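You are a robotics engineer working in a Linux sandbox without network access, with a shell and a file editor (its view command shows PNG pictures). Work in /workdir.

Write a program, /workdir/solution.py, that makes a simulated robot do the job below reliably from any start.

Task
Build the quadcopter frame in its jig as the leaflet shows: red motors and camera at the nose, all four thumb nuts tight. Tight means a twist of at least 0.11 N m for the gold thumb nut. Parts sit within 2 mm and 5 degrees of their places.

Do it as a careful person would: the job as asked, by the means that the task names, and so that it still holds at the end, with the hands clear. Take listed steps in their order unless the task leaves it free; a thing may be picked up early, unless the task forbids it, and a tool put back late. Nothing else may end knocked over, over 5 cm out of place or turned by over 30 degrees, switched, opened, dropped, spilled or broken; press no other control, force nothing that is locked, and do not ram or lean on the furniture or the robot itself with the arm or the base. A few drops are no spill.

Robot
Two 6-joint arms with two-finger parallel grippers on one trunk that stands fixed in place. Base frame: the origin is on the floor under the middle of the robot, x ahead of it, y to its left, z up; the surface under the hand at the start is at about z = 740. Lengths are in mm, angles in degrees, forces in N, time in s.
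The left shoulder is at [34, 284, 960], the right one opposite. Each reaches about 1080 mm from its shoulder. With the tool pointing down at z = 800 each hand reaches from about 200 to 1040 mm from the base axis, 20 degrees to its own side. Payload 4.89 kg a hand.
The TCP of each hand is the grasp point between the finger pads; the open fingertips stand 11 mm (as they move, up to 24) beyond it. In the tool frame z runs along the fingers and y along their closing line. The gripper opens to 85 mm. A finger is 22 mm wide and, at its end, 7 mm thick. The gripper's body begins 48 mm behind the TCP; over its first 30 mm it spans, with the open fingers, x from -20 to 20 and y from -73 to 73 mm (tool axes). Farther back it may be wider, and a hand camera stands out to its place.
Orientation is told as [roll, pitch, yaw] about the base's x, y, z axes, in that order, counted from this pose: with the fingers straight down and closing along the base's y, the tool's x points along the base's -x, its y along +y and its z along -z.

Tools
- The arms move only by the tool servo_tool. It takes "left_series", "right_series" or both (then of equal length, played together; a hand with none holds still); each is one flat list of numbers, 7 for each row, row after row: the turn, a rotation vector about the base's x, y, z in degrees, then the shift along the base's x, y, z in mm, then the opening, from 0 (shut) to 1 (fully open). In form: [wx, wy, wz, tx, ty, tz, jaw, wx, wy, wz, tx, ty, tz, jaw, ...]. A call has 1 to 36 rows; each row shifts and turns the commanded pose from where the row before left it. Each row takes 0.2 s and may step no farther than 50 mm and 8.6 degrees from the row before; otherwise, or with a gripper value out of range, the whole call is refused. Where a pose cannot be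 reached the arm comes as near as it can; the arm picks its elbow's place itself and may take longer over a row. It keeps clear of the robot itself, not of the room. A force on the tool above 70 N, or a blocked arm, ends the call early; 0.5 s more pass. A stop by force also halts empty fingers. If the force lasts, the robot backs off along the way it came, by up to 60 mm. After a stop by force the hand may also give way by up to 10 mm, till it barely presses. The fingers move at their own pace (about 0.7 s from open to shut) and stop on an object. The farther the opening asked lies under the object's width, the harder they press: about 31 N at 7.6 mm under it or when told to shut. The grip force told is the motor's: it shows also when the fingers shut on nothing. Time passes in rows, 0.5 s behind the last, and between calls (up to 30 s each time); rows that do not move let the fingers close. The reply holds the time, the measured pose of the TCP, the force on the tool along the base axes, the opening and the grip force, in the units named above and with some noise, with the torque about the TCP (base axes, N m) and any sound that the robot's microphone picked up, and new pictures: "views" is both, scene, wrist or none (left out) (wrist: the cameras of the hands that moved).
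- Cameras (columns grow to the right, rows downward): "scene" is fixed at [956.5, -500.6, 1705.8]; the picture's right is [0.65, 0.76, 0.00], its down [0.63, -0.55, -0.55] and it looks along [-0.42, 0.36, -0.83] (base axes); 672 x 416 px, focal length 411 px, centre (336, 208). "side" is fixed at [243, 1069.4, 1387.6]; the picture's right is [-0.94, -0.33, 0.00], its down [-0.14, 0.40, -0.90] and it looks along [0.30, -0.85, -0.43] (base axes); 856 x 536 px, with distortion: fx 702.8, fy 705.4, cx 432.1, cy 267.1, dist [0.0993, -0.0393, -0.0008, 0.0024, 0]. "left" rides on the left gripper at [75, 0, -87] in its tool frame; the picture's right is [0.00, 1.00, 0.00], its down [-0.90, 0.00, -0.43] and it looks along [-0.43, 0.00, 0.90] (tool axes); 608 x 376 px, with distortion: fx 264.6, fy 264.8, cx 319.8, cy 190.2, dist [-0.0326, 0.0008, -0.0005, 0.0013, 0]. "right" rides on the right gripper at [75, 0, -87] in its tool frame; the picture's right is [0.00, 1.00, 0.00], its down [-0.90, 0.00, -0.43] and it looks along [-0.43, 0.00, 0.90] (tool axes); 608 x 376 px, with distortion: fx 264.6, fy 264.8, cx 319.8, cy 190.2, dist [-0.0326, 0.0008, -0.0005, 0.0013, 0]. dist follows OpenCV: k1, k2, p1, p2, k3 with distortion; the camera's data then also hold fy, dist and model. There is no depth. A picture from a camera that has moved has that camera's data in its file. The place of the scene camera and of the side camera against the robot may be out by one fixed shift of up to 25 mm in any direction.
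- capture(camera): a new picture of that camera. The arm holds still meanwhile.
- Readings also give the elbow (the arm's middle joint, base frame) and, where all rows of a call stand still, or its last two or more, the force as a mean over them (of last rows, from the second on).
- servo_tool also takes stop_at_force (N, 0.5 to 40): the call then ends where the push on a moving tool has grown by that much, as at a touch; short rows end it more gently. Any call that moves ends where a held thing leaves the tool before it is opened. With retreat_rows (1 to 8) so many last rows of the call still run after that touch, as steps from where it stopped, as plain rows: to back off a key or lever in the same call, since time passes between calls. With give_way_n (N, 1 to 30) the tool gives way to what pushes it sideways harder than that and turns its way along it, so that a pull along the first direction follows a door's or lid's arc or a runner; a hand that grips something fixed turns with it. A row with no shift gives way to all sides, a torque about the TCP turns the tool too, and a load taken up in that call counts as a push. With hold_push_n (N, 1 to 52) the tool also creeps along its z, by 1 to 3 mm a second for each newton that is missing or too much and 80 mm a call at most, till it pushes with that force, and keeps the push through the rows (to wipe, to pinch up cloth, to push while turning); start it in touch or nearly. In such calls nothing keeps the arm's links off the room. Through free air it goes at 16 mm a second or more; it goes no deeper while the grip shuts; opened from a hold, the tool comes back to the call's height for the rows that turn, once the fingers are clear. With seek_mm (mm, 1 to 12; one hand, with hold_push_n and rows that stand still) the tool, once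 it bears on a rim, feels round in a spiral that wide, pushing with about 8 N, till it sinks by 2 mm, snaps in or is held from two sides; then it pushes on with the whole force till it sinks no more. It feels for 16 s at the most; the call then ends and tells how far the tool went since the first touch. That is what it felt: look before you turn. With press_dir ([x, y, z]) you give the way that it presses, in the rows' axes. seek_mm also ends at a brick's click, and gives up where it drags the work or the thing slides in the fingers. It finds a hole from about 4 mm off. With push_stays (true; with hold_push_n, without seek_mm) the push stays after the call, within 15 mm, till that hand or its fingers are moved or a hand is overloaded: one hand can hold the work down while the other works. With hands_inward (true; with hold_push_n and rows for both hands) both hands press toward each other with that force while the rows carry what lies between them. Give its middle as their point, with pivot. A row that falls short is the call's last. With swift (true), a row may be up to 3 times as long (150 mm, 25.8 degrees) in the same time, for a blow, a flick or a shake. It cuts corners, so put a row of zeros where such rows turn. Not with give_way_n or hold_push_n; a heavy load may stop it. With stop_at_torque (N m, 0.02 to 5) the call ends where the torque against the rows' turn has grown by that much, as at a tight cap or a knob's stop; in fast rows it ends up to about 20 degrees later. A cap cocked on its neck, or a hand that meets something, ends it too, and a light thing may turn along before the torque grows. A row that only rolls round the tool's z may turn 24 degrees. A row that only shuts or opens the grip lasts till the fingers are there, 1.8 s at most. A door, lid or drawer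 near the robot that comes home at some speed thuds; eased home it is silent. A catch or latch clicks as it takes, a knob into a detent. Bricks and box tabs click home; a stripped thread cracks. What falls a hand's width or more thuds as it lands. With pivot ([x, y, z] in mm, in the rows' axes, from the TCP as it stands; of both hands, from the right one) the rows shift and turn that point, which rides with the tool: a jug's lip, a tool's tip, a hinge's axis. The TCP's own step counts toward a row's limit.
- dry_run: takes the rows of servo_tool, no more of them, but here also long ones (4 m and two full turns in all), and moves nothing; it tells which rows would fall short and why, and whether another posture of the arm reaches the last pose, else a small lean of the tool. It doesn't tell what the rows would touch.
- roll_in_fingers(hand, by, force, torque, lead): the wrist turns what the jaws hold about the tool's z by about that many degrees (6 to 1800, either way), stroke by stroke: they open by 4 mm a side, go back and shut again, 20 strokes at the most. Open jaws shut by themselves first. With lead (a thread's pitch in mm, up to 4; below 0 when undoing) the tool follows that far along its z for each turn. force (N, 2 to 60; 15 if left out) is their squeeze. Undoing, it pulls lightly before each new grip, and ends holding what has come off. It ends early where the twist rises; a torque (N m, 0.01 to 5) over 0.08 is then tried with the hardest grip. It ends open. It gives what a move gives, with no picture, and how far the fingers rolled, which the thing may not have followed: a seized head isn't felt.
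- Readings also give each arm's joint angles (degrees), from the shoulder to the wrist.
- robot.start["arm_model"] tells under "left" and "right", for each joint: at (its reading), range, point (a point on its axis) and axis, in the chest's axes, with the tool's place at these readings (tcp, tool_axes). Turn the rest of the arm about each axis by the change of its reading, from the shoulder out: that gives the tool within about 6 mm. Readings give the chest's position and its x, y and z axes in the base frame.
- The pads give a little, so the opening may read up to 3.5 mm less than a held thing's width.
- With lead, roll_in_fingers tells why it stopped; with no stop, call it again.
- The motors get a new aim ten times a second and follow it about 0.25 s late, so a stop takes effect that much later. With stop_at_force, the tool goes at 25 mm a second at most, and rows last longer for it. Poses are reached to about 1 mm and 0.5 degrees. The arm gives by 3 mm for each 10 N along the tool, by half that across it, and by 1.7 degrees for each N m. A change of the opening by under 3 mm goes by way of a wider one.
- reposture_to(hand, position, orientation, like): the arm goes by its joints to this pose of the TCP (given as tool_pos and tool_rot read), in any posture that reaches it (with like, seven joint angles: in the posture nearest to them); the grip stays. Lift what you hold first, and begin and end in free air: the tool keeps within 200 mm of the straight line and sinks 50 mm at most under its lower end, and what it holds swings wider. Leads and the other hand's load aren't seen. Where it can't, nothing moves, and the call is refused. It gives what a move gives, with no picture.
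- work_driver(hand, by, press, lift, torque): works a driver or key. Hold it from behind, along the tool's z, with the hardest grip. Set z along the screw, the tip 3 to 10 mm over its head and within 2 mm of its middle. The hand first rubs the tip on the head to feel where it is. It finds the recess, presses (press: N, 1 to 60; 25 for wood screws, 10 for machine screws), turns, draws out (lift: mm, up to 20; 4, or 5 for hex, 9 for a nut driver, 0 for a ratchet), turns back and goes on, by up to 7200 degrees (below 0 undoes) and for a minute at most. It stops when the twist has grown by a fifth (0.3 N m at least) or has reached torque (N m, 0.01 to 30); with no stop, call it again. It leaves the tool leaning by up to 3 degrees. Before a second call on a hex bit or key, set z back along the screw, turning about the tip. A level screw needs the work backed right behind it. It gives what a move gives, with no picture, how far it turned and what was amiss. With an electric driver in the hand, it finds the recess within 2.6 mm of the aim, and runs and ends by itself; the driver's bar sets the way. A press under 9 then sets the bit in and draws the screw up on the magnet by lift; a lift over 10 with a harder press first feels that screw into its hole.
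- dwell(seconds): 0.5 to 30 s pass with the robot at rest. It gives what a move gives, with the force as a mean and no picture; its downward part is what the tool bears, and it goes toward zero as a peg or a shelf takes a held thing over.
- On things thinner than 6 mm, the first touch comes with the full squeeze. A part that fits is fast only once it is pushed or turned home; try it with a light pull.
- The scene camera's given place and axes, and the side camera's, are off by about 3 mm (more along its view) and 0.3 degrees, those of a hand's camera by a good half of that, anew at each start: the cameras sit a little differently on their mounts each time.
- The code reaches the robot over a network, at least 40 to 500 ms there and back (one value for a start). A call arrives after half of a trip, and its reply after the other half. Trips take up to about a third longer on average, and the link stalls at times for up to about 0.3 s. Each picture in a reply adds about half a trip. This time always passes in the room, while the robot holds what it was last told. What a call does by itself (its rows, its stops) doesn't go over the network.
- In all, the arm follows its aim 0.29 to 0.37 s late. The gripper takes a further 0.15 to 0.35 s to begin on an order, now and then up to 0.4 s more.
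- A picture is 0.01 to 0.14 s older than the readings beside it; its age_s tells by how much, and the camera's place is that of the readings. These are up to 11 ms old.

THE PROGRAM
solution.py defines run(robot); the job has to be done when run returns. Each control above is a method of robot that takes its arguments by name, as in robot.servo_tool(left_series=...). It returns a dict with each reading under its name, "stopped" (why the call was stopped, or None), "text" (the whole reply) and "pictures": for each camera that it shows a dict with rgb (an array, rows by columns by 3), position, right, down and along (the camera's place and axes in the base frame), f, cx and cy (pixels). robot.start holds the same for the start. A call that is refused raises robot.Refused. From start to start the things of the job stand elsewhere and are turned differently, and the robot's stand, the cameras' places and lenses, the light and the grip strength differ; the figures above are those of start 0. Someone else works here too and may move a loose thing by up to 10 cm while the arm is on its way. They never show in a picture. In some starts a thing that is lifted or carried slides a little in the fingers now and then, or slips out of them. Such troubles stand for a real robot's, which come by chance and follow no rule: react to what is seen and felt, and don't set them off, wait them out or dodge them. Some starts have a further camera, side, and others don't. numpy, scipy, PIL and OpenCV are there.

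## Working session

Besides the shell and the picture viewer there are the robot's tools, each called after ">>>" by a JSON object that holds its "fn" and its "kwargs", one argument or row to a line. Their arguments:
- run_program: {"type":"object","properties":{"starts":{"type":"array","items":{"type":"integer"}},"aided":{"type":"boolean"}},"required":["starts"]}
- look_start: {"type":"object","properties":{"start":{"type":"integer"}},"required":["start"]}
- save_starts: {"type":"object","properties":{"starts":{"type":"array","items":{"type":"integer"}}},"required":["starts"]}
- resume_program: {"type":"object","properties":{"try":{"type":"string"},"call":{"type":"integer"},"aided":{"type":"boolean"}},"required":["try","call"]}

Start 0 reads:
t: 0.0
left_tool_pos: [525.7, 194.4, 1079.5]
left_tool_rot: [0.0, 0.0, 0.0]
left_ft_force: [1.1, 0.6, 0.0]
left_wrist_torque: [-0.02, 0.01, -0.01]
left_width: 85.1
left_grasp_force: 0.1
left_joint angles: [10.8, 1.7, 0.0, 97.5, 99.3, 90.0, 10.8]
left_elbow: [68.9, 411.5, 1385.2]
right_tool_pos: [632.4, -356.8, 1096.6]
right_tool_rot: [-0.2, -0.1, 0.0]
right_ft_force: [0.5, 0.0, -0.7]
right_wrist_torque: [0.03, -0.05, -0.01]
right_width: 85.2
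right_grasp_force: 0.1
right_joint angles: [-7.1, 9.5, 0.0, 86.5, 96.1, 90.2, -7.1]
right_elbow: [130.5, -420.9, 1379.5]
chest position: [0.0, -0.1, 959.9]
chest axes: [[1.0, -0.0002, 0.0], [0.0002, 1.0, 0.0], [0.0, 0.0, 1.0]]
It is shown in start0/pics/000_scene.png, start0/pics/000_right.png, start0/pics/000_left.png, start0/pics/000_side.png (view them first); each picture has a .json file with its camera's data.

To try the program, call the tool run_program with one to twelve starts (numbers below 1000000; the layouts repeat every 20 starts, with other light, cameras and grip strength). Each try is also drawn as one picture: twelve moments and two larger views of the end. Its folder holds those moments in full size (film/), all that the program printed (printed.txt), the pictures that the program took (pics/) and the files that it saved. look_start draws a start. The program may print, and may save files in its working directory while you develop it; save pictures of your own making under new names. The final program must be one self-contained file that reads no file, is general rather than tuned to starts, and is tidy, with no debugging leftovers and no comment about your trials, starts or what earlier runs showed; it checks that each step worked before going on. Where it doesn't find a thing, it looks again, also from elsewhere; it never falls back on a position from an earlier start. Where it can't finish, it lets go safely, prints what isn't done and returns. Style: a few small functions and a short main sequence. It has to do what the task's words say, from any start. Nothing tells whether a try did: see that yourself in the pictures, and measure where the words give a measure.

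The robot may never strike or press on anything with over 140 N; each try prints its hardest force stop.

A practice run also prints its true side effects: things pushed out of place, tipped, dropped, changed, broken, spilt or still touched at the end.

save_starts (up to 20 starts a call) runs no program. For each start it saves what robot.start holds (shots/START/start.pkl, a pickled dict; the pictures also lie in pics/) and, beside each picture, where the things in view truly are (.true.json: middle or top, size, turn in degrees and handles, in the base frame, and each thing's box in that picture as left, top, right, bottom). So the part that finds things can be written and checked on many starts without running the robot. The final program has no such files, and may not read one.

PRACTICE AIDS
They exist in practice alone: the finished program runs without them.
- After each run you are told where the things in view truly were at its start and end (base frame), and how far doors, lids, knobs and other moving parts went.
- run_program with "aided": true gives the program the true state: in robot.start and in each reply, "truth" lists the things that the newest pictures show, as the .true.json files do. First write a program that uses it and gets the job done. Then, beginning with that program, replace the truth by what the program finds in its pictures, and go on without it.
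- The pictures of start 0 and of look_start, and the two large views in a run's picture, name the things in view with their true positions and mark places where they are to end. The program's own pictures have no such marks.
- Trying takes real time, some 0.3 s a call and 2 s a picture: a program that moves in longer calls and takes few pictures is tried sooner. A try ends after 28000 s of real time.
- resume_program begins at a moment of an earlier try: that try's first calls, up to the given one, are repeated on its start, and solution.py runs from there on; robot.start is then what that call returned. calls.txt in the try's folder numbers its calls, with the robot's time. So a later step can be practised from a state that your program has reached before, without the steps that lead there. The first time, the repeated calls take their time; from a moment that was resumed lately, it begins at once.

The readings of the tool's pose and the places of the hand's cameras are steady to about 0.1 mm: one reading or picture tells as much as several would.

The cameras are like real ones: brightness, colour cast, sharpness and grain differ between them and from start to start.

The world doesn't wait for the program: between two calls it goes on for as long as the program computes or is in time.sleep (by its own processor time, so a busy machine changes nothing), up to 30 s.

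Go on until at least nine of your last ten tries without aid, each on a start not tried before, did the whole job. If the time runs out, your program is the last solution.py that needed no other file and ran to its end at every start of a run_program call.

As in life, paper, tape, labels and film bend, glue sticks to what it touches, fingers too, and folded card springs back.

```bash
cd /workdir && ls -laR . | head -50 && cat start0/pics/*.json; nproc; free -g; python3 -c "import cv2,scipy,numpy;print(cv2.__version__,scipy.__version__,numpy.__version__)"
```

```text
.:
total 16
drwxr-xr-x  4 agent agent 4096 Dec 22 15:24 .
drwxr-xr-x 22 root  root  4096 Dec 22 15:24 ..
drwxr-xr-x  2 agent agent 4096 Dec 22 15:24 pics
drwxr-xr-x  3 agent agent 4096 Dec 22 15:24 start0

./pics:
total 8
drwxr-xr-x 2 agent agent 4096 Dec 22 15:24 .
drwxr-xr-x 4 agent agent 4096 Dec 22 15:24 ..

./start0:
total 12
drwxr-xr-x 3 agent agent 4096 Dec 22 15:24 .
drwxr-xr-x 4 agent agent 4096 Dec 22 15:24 ..
drwxr-xr-x 2 agent agent 4096 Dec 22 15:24 pics

./start0/pics:
total 1680
drwxr-xr-x 2 agent agent   4096 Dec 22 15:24 .
drwxr-xr-x 3 agent agent   4096 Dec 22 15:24 ..
-rw-r--r-- 1 agent agent    271 Jan  1  1970 000_left.json
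-rw-r--r-- 1 agent agent 302161 Jan  1  1970 000_left.png
-rw-r--r-- 1 agent agent    274 Jan  1  1970 000_right.json
-rw-r--r-- 1 agent agent 309564 Jan  1  1970 000_right.png
-rw-r--r-- 1 agent agent    194 Jan  1  1970 000_scene.json
-rw-r--r-- 1 agent agent 458615 Jan  1  1970 000_scene.png
-rw-r--r-- 1 agent agent    276 Jan  1  1970 000_side.json
-rw-r--r-- 1 agent agent 620414 Jan  1  1970 000_side.png
{"position": [450.6, 194.3, 1166.5], "right": [0.0006, 1.0, 0.0014], "down": [0.9033, -0.0011, 0.4291], "along": [0.4291, 0.001, -0.9033], "f": 264.6, "cx": 319.8, "cy": 190.2, "fy": 264.8, "dist": [-0.0326, 0.0008, -0.0005, 0.0013, 0], "model": "radial", "age_s": 0.029}{"position": [556.2, -356.6, 1183.7], "right": [-0.0003, 1.0, -0.0017], "down": [0.9025, 0.001, 0.4306], "along": [0.4306, -0.0014, -0.9025], "f": 264.6, "cx": 319.8, "cy": 190.2, "fy": 264.8, "dist": [-0.0326, 0.0008, -0.0005, 0.0013, 0], "model": "radial", "age_s": 0.039}{"position": [956.5, -500.6, 1705.8], "right": [0.6528, 0.7575, 0.0], "down": [0.6325, -0.545, -0.5504], "along": [-0.417, 0.3593, -0.8349], "f": 411.0, "cx": 336.0, "cy": 208.0, "age_s": 0.029}{"position": [243.0, 1069.4, 1387.6], "right": [-0.9428, -0.3333, 0.0], "down": [-0.143, 0.4046, -0.9032], "along": [0.3011, -0.8516, -0.4291], "f": 702.8, "cx": 432.1, "cy": 267.1, "fy": 705.4, "dist": [0.0993, -0.0393, -0.0008, 0.0024, 0], "model": "radial", "age_s": 0.034}2
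               total        used        free      shared  buff/cache   available
Mem:               3           0           3           0           0           3
Swap:              0           0           0
4.12.0 1.16.1 2.3.5
```

View /workdir/start0/pics/000_scene.png

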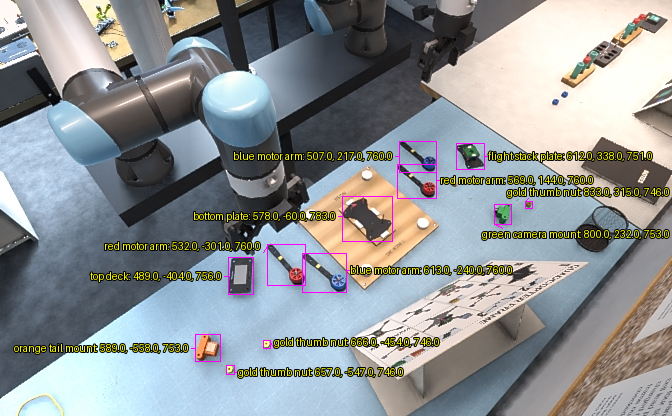

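View /workdir/start0/pics/000_right.png

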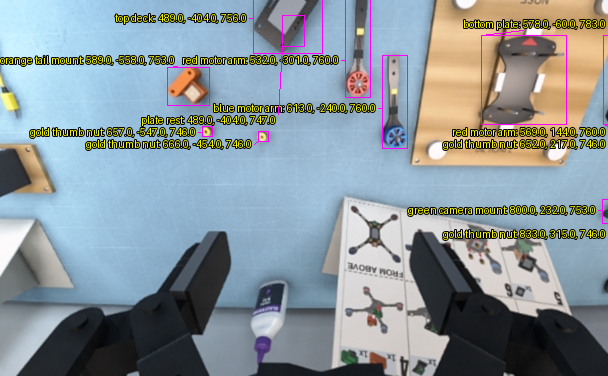

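View /workdir/start0/pics/000_left.png

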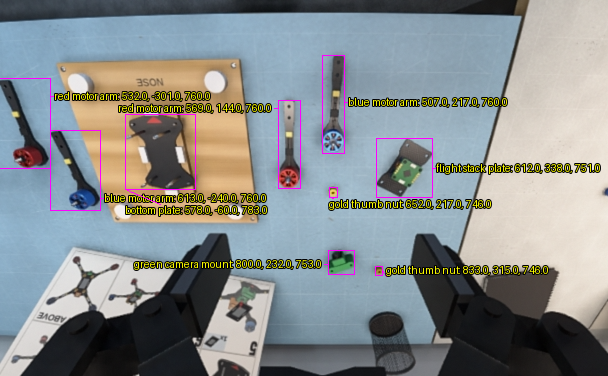

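View /workdir/start0/pics/000_side.png

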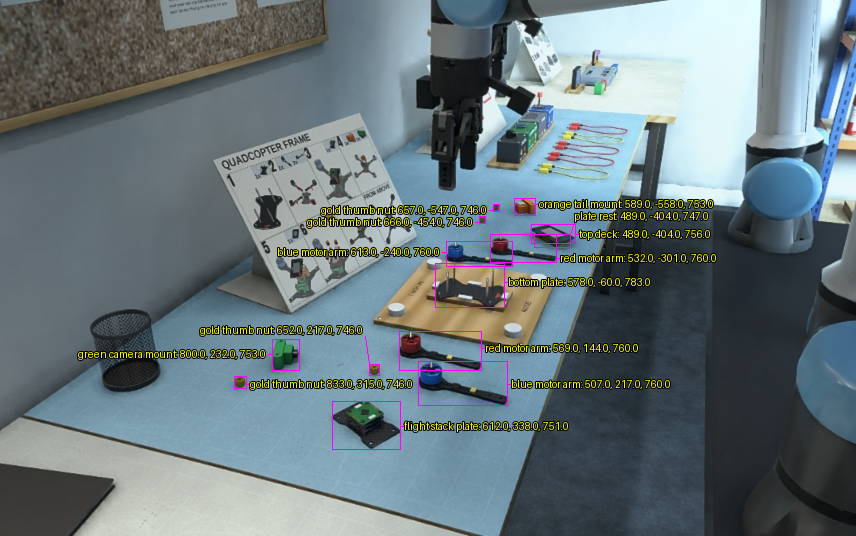

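>>> {"fn": "save_starts", "kwargs": {
  "starts": [0,1,2,3,4,5,6,7,8,9,10,11,12,13,14,15,16,17,18,19]
}}

```text
shots/0: start.pkl, pics/000_scene.true.json, pics/000_right.true.json, pics/000_left.true.json, pics/000_side.true.json
shots/1: start.pkl, pics/000_scene.true.json, pics/000_right.true.json, pics/000_left.true.json, pics/000_side.true.json
shots/2: start.pkl, pics/000_scene.true.json, pics/000_right.true.json, pics/000_left.true.json, pics/000_side.true.json
shots/3: start.pkl, pics/000_scene.true.json, pics/000_right.true.json, pics/000_left.true.json, pics/000_side.true.json
shots/4: start.pkl, pics/000_scene.true.json, pics/000_right.true.json, pics/000_left.true.json, pics/000_side.true.json
shots/5: start.pkl, pics/000_scene.true.json, pics/000_right.true.json, pics/000_left.true.json, pics/000_side.true.json
shots/6: start.pkl, pics/000_scene.true.json, pics/000_right.true.json, pics/000_left.true.json, pics/000_side.true.json
shots/7: start.pkl, pics/000_scene.true.json, pics/000_right.true.json, pics/000_left.true.json, pics/000_side.true.json
shots/8: start.pkl, pics/000_scene.true.json, pics/000_right.true.json, pics/000_left.true.json, pics/000_side.true.json
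shots/9: start.pkl, pics/000_scene.true.json, pics/000_right.true.json, pics/000_left.true.json, pics/000_side.true.json
shots/10: start.pkl, pics/000_scene.true.json, pics/000_right.true.json, pics/000_left.true.json, pics/000_side.true.json
shots/11: start.pkl, pics/000_scene.true.json, pics/000_right.true.json, pics/000_left.true.json, pics/000_side.true.json
shots/12: start.pkl, pics/000_scene.true.json, pics/000_right.true.json, pics/000_left.true.json, pics/000_side.true.json
shots/13: start.pkl, pics/000_scene.true.json, pics/000_right.true.json, pics/000_left.true.json, pics/000_side.true.json
shots/14: start.pkl, pics/000_scene.true.json, pics/000_right.true.json, pics/000_left.true.json, pics/000_side.true.json
shots/15: start.pkl, pics/000_scene.true.json, pics/000_right.true.json, pics/000_left.true.json, pics/000_side.true.json
shots/16: start.pkl, pics/000_scene.true.json, pics/000_right.true.json, pics/000_left.true.json, pics/000_side.true.json
shots/17: start.pkl, pics/000_scene.true.json, pics/000_right.true.json, pics/000_left.true.json, pics/000_side.true.json
shots/18: start.pkl, pics/000_scene.true.json, pics/000_right.true.json, pics/000_left.true.json, pics/000_side.true.json
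shots/19: start.pkl, pics/000_scene.true.json, pics/000_right.true.json, pics/000_left.true.json, pics/000_side.true.json
```

```bash
cd /workdir && ls shots/0 shots/0/pics; cat shots/0/pics/000_side.true.json; python3 -c "
import pickle
d=pickle.load(open('shots/0/start.pkl','rb'))
for k,v in d.items():
    if k!='pictures': print(k,':',v)
    else:
        for c,p in v.items(): print(c,{a:(b if a!='rgb' else b.shape) for a,b in p.items()})
"
```

```text
shots/0:
pics
start.pkl

shots/0/pics:
000_left.json
000_left.png
000_left.true.json
000_right.json
000_right.png
000_right.true.json
000_scene.json
000_scene.png
000_scene.true.json
000_side.json
000_side.png
000_side.true.json
{"time_s": 0.0, "things": [{"name": "red motor arm", "centre": [569.0, 144.0, 760.0], "size": [142.0, 34.0, 41.0], "yaw": -2.0, "tilt": 0, "foot_top_z": [740.0, 781.0], "box": [399, 331, 481, 370]}, {"name": "red motor arm", "centre": [532.0, -301.0, 760.0], "size": [142.0, 34.0, 41.0], "yaw": 0.0, "tilt": 0, "foot_top_z": [740.0, 781.0], "box": [490, 234, 556, 262]}, {"name": "blue motor arm", "centre": [613.0, -240.0, 760.0], "size": [142.0, 34.0, 41.0], "yaw": 6.0, "tilt": 0, "foot_top_z": [740.0, 781.0], "box": [446, 241, 512, 266]}, {"name": "blue motor arm", "centre": [507.0, 217.0, 760.0], "size": [142.0, 34.0, 41.0], "yaw": -3.0, "tilt": 0, "foot_top_z": [740.0, 781.0], "box": [418, 361, 507, 405]}, {"name": "flight stack plate", "centre": [612.0, 338.0, 751.0], "size": [54.0, 94.0, 22.0], "yaw": 62.0, "tilt": 0, "foot_top_z": [740.0, 762.0], "box": [332, 401, 400, 449]}, {"name": "green camera mount", "centre": [800.0, 232.0, 753.0], "size": [55.0, 37.0, 26.0], "yaw": -68.0, "tilt": 0, "foot_top_z": [740.0, 766.0], "box": [272, 339, 299, 370]}, {"name": "orange tail mount", "centre":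 [589.0, -558.0, 753.0], "size": [55.0, 40.0, 26.0], "yaw": -50.0, "tilt": 0, "foot_top_z": [740.0, 766.0], "box": [514, 198, 535, 215]}, {"name": "top deck", "centre": [489.0, -404.0, 756.0], "size": [54.0, 94.0, 4.0], "yaw": -128.0, "tilt": 0, "foot_top_z": [754.0, 758.0], "box": [531, 224, 575, 243]}, {"name": "gold thumb nut", "centre": [833.0, 315.0, 746.0], "size": [15.0, 15.0, 12.0], "yaw": -117.0, "tilt": 0, "foot_top_z": [740.0, 752.0], "box": [234, 376, 246, 388]}, {"name": "gold thumb nut", "centre": [652.0, 217.0, 746.0], "size": [15.0, 15.0, 12.0], "yaw": -56.0, "tilt": 0, "foot_top_z": [740.0, 752.0], "box": [369, 364, 379, 375]}, {"name": "gold thumb nut", "centre": [666.0, -454.0, 746.0], "size": [15.0, 15.0, 12.0], "yaw": 130.0, "tilt": 0, "foot_top_z": [740.0, 752.0], "box": [479, 216, 485, 223]}, {"name": "gold thumb nut", "centre": [657.0, -547.0, 746.0], "size": [15.0, 15.0, 12.0], "yaw": 166.0, "tilt": 0, "foot_top_z": [740.0, 752.0], "box": [493, 204, 499, 211]}, {"name": "plate rest", "centre": [489.0, -404.0, 747.0], "size": [40.0, 76.0, 14.0], "yaw": -128.0, "tilt": 0, "foot_top_z": [740.0, 754.0], "box": [534, 234, 570, 247]}, {"name": "bottom plate", "centre": [578.0, -60.0, 783.0], "size": [86.0, 124.0, 46.0], "yaw": -90.0, "tilt": 0, "foot_top_z": [760.0, 806.0], "box": [435, 263, 504, 307]}]}stopped : None
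text : t: 0.0
left_tool_pos: [525.7, 194.4, 1079.5]
left_tool_rot: [0.0, 0.0, 0.0]
left_ft_force: [1.1, 0.6, 0.0]
left_wrist_torque: [-0.02, 0.01, -0.01]
left_width: 85.1
left_grasp_force: 0.1
left_joint angles: [10.8, 1.7, 0.0, 97.5, 99.3, 90.0, 10.8]
left_elbow: [68.9, 411.5, 1385.2]
right_tool_pos: [632.4, -356.8, 1096.6]
right_tool_rot: [-0.2, -0.1, 0.0]
right_ft_force: [0.5, 0.0, -0.7]
right_wrist_torque: [0.03, -0.05, -0.01]
right_width: 85.2
right_grasp_force: 0.1
right_joint angles: [-7.1, 9.5, 0.0, 86.5, 96.1, 90.2, -7.1]
right_elbow: [130.5, -420.9, 1379.5]
chest position: [0.0, -0.1, 959.9]
chest axes: [[1.0, -0.0002, 0.0], [0.0002, 1.0, 0.0], [0.0, 0.0, 1.0]]
t : 0.0
left_tool_pos : [525.7, 194.4, 1079.5]
left_tool_rot : [0.0, 0.0, 0.0]
left_ft_force : [1.1, 0.6, 0.0]
left_wrist_torque : [-0.02, 0.01, -0.01]
left_width : 85.1
left_grasp_force : 0.1
left_joint angles : [10.8, 1.7, 0.0, 97.5, 99.3, 90.0, 10.8]
left_elbow : [68.9, 411.5, 1385.2]
right_tool_pos : [632.4, -356.8, 1096.6]
right_tool_rot : [-0.2, -0.1, 0.0]
right_ft_force : [0.5, 0.0, -0.7]
right_wrist_torque : [0.03, -0.05, -0.01]
right_width : 85.2
right_grasp_force : 0.1
right_joint angles : [-7.1, 9.5, 0.0, 86.5, 96.1, 90.2, -7.1]
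right_elbow : [130.5, -420.9, 1379.5]
chest position : [0.0, -0.1, 959.9]
chest axes : [[1.0, -0.0002, 0.0], [0.0002, 1.0, 0.0], [0.0, 0.0, 1.0]]
scene {'position': array([ 956.5, -500.6, 1705.8]), 'right': array([0.6528, 0.7575, 0.    ]), 'down': array([ 0.6325, -0.545 , -0.5504]), 'along': array([-0.417 ,  0.3593, -0.8349]), 'f': 411.0, 'cx': 336.0, 'cy': 208.0, 'age_s': 0.029, 'rgb': (416, 672, 3)}
right {'position': array([ 556.2, -356.6, 1183.7]), 'right': array([-3.0e-04,  1.0e+00, -1.7e-03]), 'down': array([0.9025, 0.001 , 0.4306]), 'along': array([ 0.4306, -0.0014, -0.9025]), 'f': 264.6, 'cx': 319.8, 'cy': 190.2, 'fy': 264.8, 'dist': array([-0.0326,  0.0008, -0.0005,  0.0013,  0.    ]), 'model': 'radial', 'age_s': 0.039, 'rgb': (376, 608, 3)}
left {'position': array([ 450.6,  194.3, 1166.5]), 'right': array([6.0e-04, 1.0e+00, 1.4e-03]), 'down': array([ 0.9033, -0.0011,  0.4291]), 'along': array([ 0.4291,  0.001 , -0.9033]), 'f': 264.6, 'cx': 319.8, 'cy': 190.2, 'fy': 264.8, 'dist': array([-0.0326,  0.0008, -0.0005,  0.0013,  0.    ]), 'model': 'radial', 'age_s': 0.029, 'rgb': (376, 608, 3)}
side {'position': array([ 243. , 1069.4, 1387.6]), 'right': array([-0.9428, -0.3333,  0.    ]), 'down': array([-0.143 ,  0.4046, -0.9032]), 'along': array([ 0.3011, -0.8516, -0.4291]), 'f': 702.8, 'cx': 432.1, 'cy': 267.1, 'fy': 705.4, 'dist': array([ 0.0993, -0.0393, -0.0008,  0.0024,  0.    ]), 'model': 'radial', 'age_s': 0.034, 'rgb': (536, 856, 3)}
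arm_model : {'left': {'at': [10.83, 1.75, 0.0, 97.54, 99.29, 89.99, 10.81], 'range': [[-170.0, 170.0], [-95.0, 112.0], [0.0, 0.0], [2.0, 164.0], [-66.0, 273.0], [-170.0, 170.0], [-175.0, 175.0]], 'point': [[60.0, 420.0, 0.0], [34.1, 284.5, 0.0], [34.1, 284.5, 0.0], [71.4, 410.7, 424.8], [451.4, 338.0, 361.5], [427.5, 213.3, 361.5], [525.7, 194.5, 261.5]], 'axis': [[0.0, 0.0, -1.0], [0.1878, 0.9822, 0.0], [0.0, 0.0, 0.0], [0.1878, 0.9822, 0.0], [-0.1878, -0.9822, 0.0], [0.9822, -0.1878, 0.0], [0.0, 0.0001, 1.0]], 'slides': [False, False, False, False, False, False, False], 'tcp': [525.7, 194.5, 119.5], 'tool_axes': [[-1.0, 0.0003, 0.0], [0.0002, 1.0, -0.0001], [0.0, -0.0001, -1.0]]}, 'right': {'at': [-7.06, 9.51, 0.0, 86.49, 96.11, 90.17, -7.08], 'range': [[-170.0, 170.0], [-95.0, 112.0], [0.0, 0.0], [2.0, 164.0], [-66.0, 273.0], [-170.0, 170.0], [-175.0, 175.0]], 'point': [[60.0, -420.0, 0.0], [77.0, -283.0, 0.0], [77.0, -283.0, 0.0], [130.5, -421.7, 419.2], [517.4, -469.6, 378.2], [533.0, -343.6, 378.2], [632.4, -356.2, 278.4]], 'axis': [[0.0, 0.0, 1.0], [0.1229, 0.9924, 0.0], [0.0, 0.0, 0.0], [0.1229, 0.9924, 0.0], [-0.1229, -0.9924, 0.0], [-0.9924, 0.1229, -0.0019], [0.0015, -0.0031, -1.0]], 'slides': [False, False, False, False, False, False, False], 'tcp': [632.6, -356.6, 136.3], 'tool_axes': [[-1.0, -0.0003, -0.0015], [-0.0003, 1.0, -0.0031], [0.0015, -0.0031, -1.0]]}}
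```

```bash
cd /workdir && cat > tools_layout.py <<'E'
import json,glob,pickle,numpy as np
def truth(s):
    T={}
    for f in glob.glob(f'shots/{s}/pics/*.true.json'):
        for t in json.load(open(f))['things']:
            T[(t['name'],tuple(t.get('centre',t.get('top',[]))))]=t
    return list(T.values())
if __name__=='__main__':
  for s in range(20):
    d=pickle.load(open(f'shots/{s}/start.pkl','rb'))
    print('==',s,list(d['pictures']),d['left_tool_pos'],d['right_tool_pos'],d['chest position'],[ (c,p['rgb'].shape[:2],p['f']) for c,p in d['pictures'].items()])
    for t in sorted(truth(s),key=lambda t:t['name']):
        print('   ',t['name'][:12],[int(v) for v in t['centre']],[int(v) for v in t['size']],int(t['yaw']),t['tilt'],end=';')
    print()
E
python3 tools_layout.py
```

```text
== 0 ['scene', 'right', 'left', 'side'] [525.7, 194.4, 1079.5] [632.4, -356.8, 1096.6] [0.0, -0.1, 959.9] [('scene', (416, 672), 411.0), ('right', (376, 608), 264.6), ('left', (376, 608), 264.6), ('side', (536, 856), 702.8)]
    blue motor a [613, -240, 760] [142, 34, 41] 6 0;    blue motor a [507, 217, 760] [142, 34, 41] -3 0;    bottom plate [578, -60, 783] [86, 124, 46] -90 0;    flight stack [612, 338, 751] [54, 94, 22] 62 0;    gold thumb n [833, 315, 746] [15, 15, 12] -117 0;    gold thumb n [652, 217, 746] [15, 15, 12] -56 0;    gold thumb n [666, -454, 746] [15, 15, 12] 130 0;    gold thumb n [657, -547, 746] [15, 15, 12] 166 0;    green camera [800, 232, 753] [55, 37, 26] -68 0;    orange tail  [589, -558, 753] [55, 40, 26] -50 0;    plate rest [489, -404, 747] [40, 76, 14] -128 0;    red motor ar [569, 144, 760] [142, 34, 41] -2 0;    red motor ar [532, -301, 760] [142, 34, 41] 0 0;    top deck [489, -404, 756] [54, 94, 4] -128 0;
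== 1 ['scene', 'right', 'left', 'side'] [711.4, 308.4, 1022.8] [545.0, -272.6, 1043.5] [-0.0, -0.1, 960.0] [('scene', (416, 672), 571.5), ('right', (376, 608), 264.6), ('left', (376, 608), 264.6), ('side', (536, 856), 682.5)]
    blue motor a [698, -259, 760] [142, 34, 41] -7 0;    blue motor a [582, 306, 760] [142, 34, 41] -79 0;    bottom plate [678, -60, 783] [86, 124, 46] -90 0;    flight stack [695, 406, 751] [54, 94, 22] -96 0;    gold thumb n [834, 342, 746] [15, 15, 12] 114 0;    gold thumb n [733, 256, 746] [15, 15, 12] -127 0;    gold thumb n [906, -218, 746] [15, 15, 12] 126 0;    gold thumb n [854, -327, 746] [15, 15, 12] 134 0;    green camera [665, 191, 753] [55, 37, 26] -166 0;    leaflet [1008, 58, 873] [420, 193, 265] -82 0;    orange tail  [547, -513, 753] [55, 40, 26] -65 0;    plate rest [711, -433, 747] [40, 76, 14] -92 0;    red motor ar [676, 121, 760] [142, 34, 41] -8 0;    red motor ar [743, -360, 760] [142, 34, 41] -2 0;    top deck [711, -433, 756] [54, 94, 4] -92 0;
== 2 ['scene', 'right', 'left', 'side'] [463.8, 464.4, 1093.2] [560.2, 13.7, 1043.0] [0.0, 0.0, 960.1] [('scene', (416, 672), 458.5), ('right', (376, 608), 264.6), ('left', (376, 608), 264.6), ('side', (536, 856), 631.4)]
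    blue motor a [540, -137, 760] [142, 34, 41] 176 0;    blue motor a [554, 306, 760] [142, 34, 41] 93 0;    bottom plate [628, 40, 783] [86, 124, 46] -90 0;    flight stack [797, 474, 751] [54, 94, 22] 176 0;    gold thumb n [618, 363, 746] [15, 15, 12] 157 0;    gold thumb n [701, 387, 746] [15, 15, 12] 140 0;    gold thumb n [740, -247, 746] [15, 15, 12] 174 0;    gold thumb n [622, -400, 746] [15, 15, 12] 125 0;    green camera [817, 311, 753] [55, 37, 26] -62 0;    leaflet [916, 0, 873] [420, 193, 265] -97 0;    orange tail  [716, -170, 753] [55, 40, 26] 58 0;    plate rest [592, -298, 747] [40, 76, 14] -105 0;    red motor ar [500, 466, 760] [142, 34, 41] 117 0;    red motor ar [551, -215, 760] [142, 34, 41] 172 0;    top deck [592, -298, 756] [54, 94, 4] -105 0;
== 3 ['scene', 'right', 'left', 'side'] [609.3, 291.5, 1063.1] [628.1, -152.5, 1045.7] [-0.1, 0.1, 960.0] [('scene', (416, 672), 571.5), ('right', (376, 608), 264.6), ('left', (376, 608), 264.6), ('side', (536, 856), 702.8)]
    blue motor a [773, -209, 760] [142, 34, 41] 160 0;    blue motor a [964, 403, 760] [142, 34, 41] 107 0;    bottom plate [728, -10, 783] [86, 124, 46] -90 0;    flight stack [691, 437, 751] [54, 94, 22] -79 0;    gold thumb n [814, 209, 746] [15, 15, 12] 51 0;    gold thumb n [912, 212, 746] [15, 15, 12] -10 0;    gold thumb n [842, -420, 746] [15, 15, 12] -13 0;    gold thumb n [909, -280, 746] [15, 15, 12] 135 0;    green camera [971, 231, 753] [55, 37, 26] 152 0;    orange tail  [717, -342, 753] [55, 40, 26] 128 0;    plate rest [627, -243, 747] [40, 76, 14] -118 0;    red motor ar [684, 237, 760] [142, 34, 41] -22 0;    red motor ar [920, -120, 760] [142, 34, 41] -89 0;    top deck [627, -243, 756] [54, 94, 4] -118 0;
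== 4 ['scene', 'right', 'left', 'side'] [528.1, 188.0, 1041.1] [528.1, -187.6, 1093.7] [0.1, -0.0, 960.0] [('scene', (416, 672), 486.2), ('right', (376, 608), 264.6), ('left', (376, 608), 264.6), ('side', (536, 856), 577.2)]
    blue motor a [682, -356, 760] [142, 34, 41] 128 0;    blue motor a [709, 175, 760] [142, 34, 41] 2 0;    bottom plate [728, -110, 783] [86, 124, 46] -90 0;    flight stack [663, 278, 751] [54, 94, 22] -144 0;    gold thumb n [775, 349, 746] [15, 15, 12] 125 0;    gold thumb n [826, 103, 746] [15, 15, 12] 104 0;    gold thumb n [770, -394, 746] [15, 15, 12] -83 0;    gold thumb n [995, -486, 746] [15, 15, 12] 174 0;    green camera [975, 240, 753] [55, 37, 26] 97 0;    orange tail  [845, -410, 753] [55, 40, 26] -10 0;    red motor ar [677, 97, 760] [142, 34, 41] -171 0;    red motor ar [635, -594, 760] [142, 34, 41] 149 0;    top deck [645, -483, 756] [54, 94, 4] -91 0;
== 5 ['scene', 'right', 'left', 'side'] [508.3, 307.0, 1084.2] [588.4, -153.4, 1094.7] [0.0, -0.0, 959.9] [('scene', (416, 672), 482.6), ('right', (376, 608), 264.6), ('left', (376, 608), 264.6), ('side', (536, 856), 702.8)]
    blue motor a [613, -251, 760] [142, 34, 41] 35 0;    blue motor a [804, 212, 760] [142, 34, 41] 34 0;    bottom plate [678, -10, 783] [86, 124, 46] -90 0;    flight stack [630, 348, 751] [54, 94, 22] 117 0;    gold thumb n [783, 456, 746] [15, 15, 12] -166 0;    gold thumb n [884, 318, 746] [15, 15, 12] -106 0;    gold thumb n [845, -426, 746] [15, 15, 12] -169 0;    gold thumb n [868, -361, 746] [15, 15, 12] 125 0;    green camera [956, 278, 753] [55, 37, 26] 100 0;    orange tail  [732, -378, 753] [55, 40, 26] -79 0;    plate rest [579, -402, 747] [40, 76, 14] -87 0;    red motor ar [587, 230, 760] [142, 34, 41] 8 0;    red motor ar [787, -245, 760] [142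, 34, 41] -89 0;    top deck [579, -402, 756] [54, 94, 4] -87 0;
== 6 ['scene', 'right', 'left', 'side'] [552.1, 251.5, 1043.2] [606.8, -180.1, 1070.2] [0.3, -0.1, 960.1] [('scene', (416, 672), 571.5), ('right', (376, 608), 264.6), ('left', (376, 608), 264.6), ('side', (536, 856), 702.8)]
    blue motor a [746, -318, 760] [142, 34, 41] -94 0;    blue motor a [456, 132, 760] [142, 34, 41] -94 0;    bottom plate [578, -110, 783] [86, 124, 46] -90 0;    flight stack [655, 227, 751] [54, 94, 22] -144 0;    gold thumb n [657, 316, 746] [15, 15, 12] -8 0;    gold thumb n [733, 287, 746] [15, 15, 12] 112 0;    gold thumb n [563, -499, 746] [15, 15, 12] 140 0;    gold thumb n [641, -579, 746] [15, 15, 12] 138 0;    green camera [676, 49, 753] [55, 37, 26] 43 0;    leaflet [911, -37, 873] [420, 193, 265] -88 0;    orange tail  [622, -288, 753] [55, 40, 26] -110 0;    red motor ar [655, 133, 760] [142, 34, 41] 5 0;    red motor ar [505, -343, 760] [142, 34, 41] -31 0;    top deck [467, -473, 756] [54, 94, 4] -97 0;
== 7 ['scene', 'right', 'left', 'side'] [532.0, 176.4, 996.6] [515.2, -355.7, 1001.2] [0.1, 0.2, 959.8] [('scene', (416, 672), 440.2), ('right', (376, 608), 264.6), ('left', (376, 608), 264.6), ('side', (536, 856), 702.8)]
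    blue motor a [581, -320, 760] [142, 34, 41] -3 0;    blue motor a [502, 153, 760] [142, 34, 41] -18 0;    bottom plate [578, -160, 783] [86, 124, 46] -90 0;    flight stack [809, 208, 751] [54, 94, 22] 65 0;    gold thumb n [611, 273, 746] [15, 15, 12] 103 0;    gold thumb n [616, 113, 746] [15, 15, 12] 168 0;    gold thumb n [747, -374, 746] [15, 15, 12] -124 0;    gold thumb n [628, -526, 746] [15, 15, 12] -92 0;    green camera [700, 120, 753] [55, 37, 26] 85 0;    orange tail  [753, -502, 753] [55, 40, 26] -170 0;    plate rest [531, -537, 747] [40, 76, 14] -104 0;    red motor ar [570, 53, 760] [142, 34, 41] -4 0;    red motor ar [558, -421, 760] [142, 34, 41] -9 0;    top deck [531, -537, 756] [54, 94, 4] -104 0;
== 8 ['scene', 'right', 'left', 'side'] [670.9, 287.0, 1031.6] [628.1, -266.8, 1070.2] [-0.1, -0.2, 960.0] [('scene', (416, 672), 516.0), ('right', (376, 608), 264.6), ('left', (376, 608), 264.6), ('side', (536, 856), 628.1)]
    blue motor a [687, -304, 760] [142, 34, 41] -15 0;    blue motor a [641, 198, 760] [142, 34, 41] -21 0;    bottom plate [728, -110, 783] [86, 124, 46] -90 0;    flight stack [625, 308, 751] [54, 94, 22] 105 0;    gold thumb n [774, 225, 746] [15, 15, 12] 36 0;    gold thumb n [892, 115, 746] [15, 15, 12] -106 0;    gold thumb n [970, -392, 746] [15, 15, 12] 7 0;    gold thumb n [796, -423, 746] [15, 15, 12] 79 0;    green camera [739, 308, 753] [55, 37, 26] 162 0;    orange tail  [1030, -378, 753] [55, 40, 26] -64 0;    plate rest [758, -496, 747] [40, 76, 14] -109 0;    red motor ar [709, 93, 760] [142, 34, 41] -162 0;    red motor ar [652, -392, 760] [142, 34, 41] 10 0;    top deck [758, -496, 756] [54, 94, 4] -109 0;
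== 9 ['scene', 'right', 'left', 'side'] [549.6, 110.4, 1030.0] [608.2, -283.4, 1022.8] [0.0, 0.0, 960.0] [('scene', (416, 672), 444.6), ('right', (376, 608), 264.6), ('left', (376, 608), 264.6), ('side', (536, 856), 702.8)]
    blue motor a [751, -361, 760] [142, 34, 41] 12 0;    blue motor a [780, 111, 760] [142, 34, 41] 99 0;    bottom plate [728, -160, 783] [86, 124, 46] -90 0;    flight stack [839, 288, 751] [54, 94, 22] -24 0;    gold thumb n [838, 198, 746] [15, 15, 12] -12 0;    gold thumb n [857, 111, 746] [15, 15, 12] -162 0;    gold thumb n [944, -357, 746] [15, 15, 12] 118 0;    gold thumb n [864, -528, 746] [15, 15, 12] -74 0;    green camera [707, 272, 753] [55, 37, 26] -52 0;    orange tail  [967, -546, 753] [55, 40, 26] -36 0;    plate rest [715, -527, 747] [40, 76, 14] -58 0;    red motor ar [660, 40, 760] [142, 34, 41] -12 0;    red motor ar [736, -437, 760] [142, 34, 41] 2 0;    top deck [715, -527, 756] [54, 94, 4] -58 0;
== 10 ['scene', 'right', 'left', 'side'] [533.9, 171.5, 1010.1] [665.7, -322.8, 1043.5] [0.0, 0.0, 959.9] [('scene', (416, 672), 571.5), ('right', (376, 608), 264.6), ('left', (376, 608), 264.6), ('side', (536, 856), 700.1)]
    blue motor a [533, -374, 760] [142, 34, 41] -14 0;    blue motor a [428, 201, 760] [142, 34, 41] 94 0;    bottom plate [528, -160, 783] [86, 124, 46] -90 0;    flight stack [645, 210, 751] [54, 94, 22] 7 0;    glue bottle [963, -560, 827] [66, 42, 175] -70 0;    gold thumb n [496, 266, 746] [15, 15, 12] 141 0;    gold thumb n [725, 147, 746] [15, 15, 12] -15 0;    gold thumb n [604, -569, 746] [15, 15, 12] 68 0;    gold thumb n [672, -591, 746] [15, 15, 12] 111 0;    green camera [565, 26, 753] [55, 37, 26] 114 0;    leaflet [880, -137, 873] [420, 193, 265] -101 0;    orange tail  [739, -411, 753] [55, 40, 26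] -46 0;    plate rest [555, -470, 747] [40, 76, 14] -119 0;    red motor ar [425, 68, 760] [142, 34, 41] -1 0;    red motor ar [703, -271, 760] [142, 34, 41] -82 0;    top deck [555, -470, 756] [54, 94, 4] -119 0;
== 11 ['scene', 'right', 'left', 'side'] [627.6, 357.4, 1083.6] [614.2, -200.0, 1055.3] [-0.0, 0.2, 959.9] [('scene', (416, 672), 468.6), ('right', (376, 608), 264.6), ('left', (376, 608), 264.6), ('side', (536, 856), 702.8)]
    blue motor a [640, -209, 760] [142, 34, 41] 1 0;    blue motor a [606, 286, 760] [142, 34, 41] 6 0;    bottom plate [678, -10, 783] [86, 124, 46] -90 0;    flight stack [585, 385, 751] [54, 94, 22] -143 0;    gold thumb n [859, 440, 746] [15, 15, 12] 89 0;    gold thumb n [817, 165, 746] [15, 15, 12] 100 0;    gold thumb n [766, -312, 746] [15, 15, 12] -68 0;    gold thumb n [639, -489, 746] [15, 15, 12] 132 0;    green camera [744, 360, 753] [55, 37, 26] -128 0;    orange tail  [826, -206, 753] [55, 40, 26] -117 0;    plate rest [715, -398, 747] [40, 76, 14] -73 0;    red motor ar [588, 180, 760] [142, 34, 41] -148 0;    red motor ar [652, -295, 760] [142, 34, 41] -5 0;    top deck [715, -398, 756] [54, 94, 4] -73 0;
== 12 ['scene', 'right', 'left', 'side'] [645.1, 248.5, 1090.1] [539.6, -295.0, 1013.8] [-0.1, 0.1, 960.1] [('scene', (416, 672), 474.6), ('right', (376, 608), 264.6), ('left', (376, 608), 264.6), ('side', (536, 856), 644.2)]
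    blue motor a [537, -355, 760] [142, 34, 41] 2 0;    blue motor a [550, 217, 760] [142, 34, 41] 38 0;    bottom plate [578, -160, 783] [86, 124, 46] -90 0;    flight stack [466, 73, 751] [54, 94, 22] -165 0;    gold thumb n [752, 33, 746] [15, 15, 12] 55 0;    gold thumb n [686, 194, 746] [15, 15, 12] -143 0;    gold thumb n [682, -540, 746] [15, 15, 12] -106 0;    gold thumb n [665, -434, 746] [15, 15, 12] 128 0;    green camera [826, 36, 753] [55, 37, 26] -155 0;    leaflet [916, -227, 873] [420, 193, 265] -85 0;    orange tail  [731, -344, 753] [55, 40, 26] -67 0;    plate rest [536, -535, 747] [40, 76, 14] -96 0;    red motor ar [595, 73, 760] [142, 34, 41] -115 0;    red motor ar [519, -447, 760] [142, 34, 41] 168 0;    top deck [536, -535, 756] [54, 94, 4] -96 0;
== 13 ['scene', 'right', 'left', 'side'] [575.1, 402.9, 1044.7] [554.5, -81.1, 1015.1] [-0.0, -0.1, 959.9] [('scene', (416, 672), 441.7), ('right', (376, 608), 264.6), ('left', (376, 608), 264.6), ('side', (536, 856), 627.4)]
    blue motor a [573, -330, 760] [142, 34, 41] -94 0;    blue motor a [648, 325, 760] [142, 34, 41] 169 0;    bottom plate [728, 40, 783] [86, 124, 46] -90 0;    flight stack [984, 363, 751] [54, 94, 22] -120 0;    gold thumb n [690, 420, 746] [15, 15, 12] -104 0;    gold thumb n [760, 249, 746] [15, 15, 12] 136 0;    gold thumb n [896, -248, 746] [15, 15, 12] 30 0;    gold thumb n [932, -261, 746] [15, 15, 12] 126 0;    green camera [654, 510, 753] [55, 37, 26] -124 0;    orange tail  [805, -356, 753] [55, 40, 26] 150 0;    plate rest [744, -255, 747] [40, 76, 14] -86 0;    red motor ar [838, 356, 760] [142, 34, 41] -14 0;    red motor ar [880, -77, 760] [142, 34, 41] -100 0;    top deck [744, -255, 756] [54, 94, 4] -86 0;
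== 14 ['scene', 'right', 'left', 'side'] [527.4, 189.9, 1038.7] [597.7, -255.8, 1069.0] [0.1, 0.0, 960.1] [('scene', (416, 672), 511.7), ('right', (376, 608), 264.6), ('left', (376, 608), 264.6), ('side', (536, 856), 702.8)]
    blue motor a [542, -396, 760] [142, 34, 41] -108 0;    blue motor a [506, 178, 760] [142, 34, 41] 71 0;    bottom plate [628, -160, 783] [86, 124, 46] -90 0;    flight stack [670, 236, 751] [54, 94, 22] -157 0;    gold thumb n [746, 167, 746] [15, 15, 12] 175 0;    gold thumb n [585, 153, 746] [15, 15, 12] 81 0;    gold thumb n [670, -424, 746] [15, 15, 12] 24 0;    gold thumb n [785, -515, 746] [15, 15, 12] 73 0;    green camera [557, 56, 753] [55, 37, 26] -153 0;    leaflet [893, -123, 873] [420, 193, 265] -86 0;    orange tail  [700, -491, 753] [55, 40, 26] -122 0;    plate rest [560, -553, 747] [40, 76, 14] -90 0;    red motor ar [825, 214, 760] [142, 34, 41] 101 0;    red motor ar [747, -578, 760] [142, 34, 41] 9 0;    top deck [560, -553, 756] [54, 94, 4] -90 0;
== 15 ['scene', 'right', 'left', 'side'] [684.9, 270.0, 996.7] [537.2, -160.2, 1036.5] [-0.0, -0.1, 960.0] [('scene', (416, 672), 566.2), ('right', (376, 608), 264.6), ('left', (376, 608), 264.6), ('side', (536, 856), 702.8)]
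    blue motor a [704, -255, 760] [142, 34, 41] -10 0;    blue motor a [531, 172, 760] [142, 34, 41] 5 0;    bottom plate [628, -10, 783] [86, 124, 46] -90 0;    flight stack [705, 448, 751] [54, 94, 22] -49 0;    gold thumb n [700, 304, 746] [15, 15, 12] -27 0;    gold thumb n [715, 256, 746] [15, 15, 12] -81 0;    gold thumb n [771, -343, 746] [15, 15, 12] 21 0;    gold thumb n [741, -383, 746] [15, 15, 12] 44 0;    green camera [565, 340, 753] [55, 37, 26] -11 0;    leaflet [924, 41, 873] [420, 193, 265] -96 0;    orange tail  [845, -469, 753] [55, 40, 26] 154 0;    pen pot [1053, 400, 789] [80, 80, 98] -90 0;    plate rest [570, -399, 747] [40, 76, 14] -78 0;    red motor ar [715, 202, 760] [142, 34, 41] 6 0;    red motor ar [536, -300, 760] [142, 34, 41] 6 0;    top deck [570, -399, 756] [54, 94, 4] -78 0;
== 16 ['scene', 'right', 'left', 'side'] [596.1, 308.8, 1006.1] [537.6, -158.4, 1056.6] [0.1, 0.0, 960.1] [('scene', (416, 672), 549.6), ('right', (376, 608), 264.6), ('left', (376, 608), 264.6), ('side', (536, 856), 665.8)]
    blue motor a [635, -245, 760] [142, 34, 41] 31 0;    blue motor a [675, 447, 760] [142, 34, 41] -179 0;    bottom plate [628, -10, 783] [86, 124, 46] -90 0;    flight stack [533, 322, 751] [54, 94, 22] 65 0;    gold thumb n [727, 269, 746] [15, 15, 12] 45 0;    gold thumb n [776, 168, 746] [15, 15, 12] -165 0;    gold thumb n [883, -345, 746] [15, 15, 12] 106 0;    gold thumb n [776, -333, 746] [15, 15, 12] 32 0;    green camera [829, 385, 753] [55, 37, 26] -99 0;    orange tail  [760, -244, 753] [55, 40, 26] -165 0;    plate rest [591, -347, 747] [40, 76, 14] -87 0;    red motor ar [540, 173, 760] [142, 34, 41] 26 0;    red motor ar [670, -445, 760] [142, 34, 41] 3 0;    top deck [591, -347, 756] [54, 94, 4] -87 0;
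== 17 ['scene', 'right', 'left', 'side'] [518.8, 212.4, 1076.6] [519.9, -209.4, 1097.9] [-0.1, 0.2, 959.9] [('scene', (416, 672), 426.4), ('right', (376, 608), 264.6), ('left', (376, 608), 264.6), ('side', (536, 856), 699.8)]
    blue motor a [625, -266, 760] [142, 34, 41] 26 0;    blue motor a [604, 233, 760] [142, 34, 41] -53 0;    bottom plate [728, -60, 783] [86, 124, 46] -90 0;    flight stack [887, 377, 751] [54, 94, 22] -10 0;    gold thumb n [694, 383, 746] [15, 15, 12] 24 0;    gold thumb n [891, 235, 746] [15, 15, 12] 149 0;    gold thumb n [768, -275, 746] [15, 15, 12] 156 0;    gold thumb n [849, -309, 746] [15, 15, 12] 36 0;    green camera [623, 366, 753] [55, 37, 26] 38 0;    orange tail  [849, -386, 753] [55, 40, 26] 106 0;    plate rest [698, -422, 747] [40, 76, 14] -90 0;    red motor ar [758, 186, 760] [142, 34, 41] 8 0;    red motor ar [587, -408, 760] [142, 34, 41] 62 0;    top deck [698, -422, 756] [54, 94, 4] -90 0;
== 18 ['scene', 'right', 'left', 'side'] [618.1, 382.6, 1025.9] [562.3, -243.6, 1048.4] [0.1, -0.0, 960.0] [('scene', (416, 672), 369.2), ('right', (376, 608), 264.6), ('left', (376, 608), 264.6), ('side', (536, 856), 702.8)]
    blue motor a [495, -246, 760] [142, 34, 41] -29 0;    blue motor a [630, 292, 760] [142, 34, 41] 10 0;    bottom plate [578, -60, 783] [86, 124, 46] -90 0;    flight stack [462, 329, 751] [54, 94, 22] -68 0;    gold thumb n [871, 271, 746] [15, 15, 12] 153 0;    gold thumb n [833, 235, 746] [15, 15, 12] -74 0;    gold thumb n [891, -307, 746] [15, 15, 12] 138 0;    gold thumb n [644, -294, 746] [15, 15, 12] -46 0;    green camera [640, 160, 753] [55, 37, 26] 57 0;    orange tail  [800, -462, 753] [55, 40, 26] -107 0;    plate rest [584, -462, 747] [40, 76, 14] -111 0;    red motor ar [507, 194, 760] [142, 34, 41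] 1 0;    red motor ar [545, -335, 760] [142, 34, 41] -3 0;    top deck [584, -462, 756] [54, 94, 4] -111 0;
== 19 ['scene', 'right', 'left', 'side'] [689.1, 402.0, 1038.2] [560.8, -250.2, 1032.3] [0.1, -0.1, 960.1] [('scene', (416, 672), 571.5), ('right', (376, 608), 264.6), ('left', (376, 608), 264.6), ('side', (536, 856), 642.6)]
    blue motor a [622, -212, 760] [142, 34, 41] 1 0;    blue motor a [653, 265, 760] [142, 34, 41] 0 0;    bottom plate [678, -10, 783] [86, 124, 46] -90 0;    flight stack [578, 352, 751] [54, 94, 22] 166 0;    gold thumb n [969, 205, 746] [15, 15, 12] -112 0;    gold thumb n [840, 305, 746] [15, 15, 12] -58 0;    gold thumb n [752, -229, 746] [15, 15, 12] -2 0;    gold thumb n [704, -434, 746] [15, 15, 12] 93 0;    green camera [863, 372, 753] [55, 37, 26] 2 0;    orange tail  [778, -465, 753] [55, 40, 26] -129 0;    plate rest [574, -386, 747] [40, 76, 14] -109 0;    red motor ar [608, 189, 760] [142, 34, 41] -166 0;    red motor ar [621, -291, 760] [142, 34, 41] -6 0;    top deck [574, -386, 756] [54, 94, 4] -109 0;
```

```bash
cd /workdir && mkdir -p my && python3 -c "
import pickle,cv2,numpy as np
for nm,rg in (('a',range(0,9)),('b',range(9,18))):
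  ims=[]
  for s in rg:
    d=pickle.load(open(f'shots/{s}/start.pkl','rb'))
    ims.append(d['pictures']['scene']['rgb'][:,:,::-1])
  cv2.imwrite(f'my/scenes_{nm}.png',np.vstack([np.hstack(ims[i*3:i*3+3]) for i in range(3)]))
d=pickle.load(open(f'shots/0/start.pkl','rb'))
im=d['pictures']['side']['rgb'][:,:,::-1]
cv2.imwrite('my/leaf.png',cv2.resize(im[100:330,200:430],None,fx=4,fy=4,interpolation=cv2.INTER_CUBIC))
"
```

```text
(no output)
```

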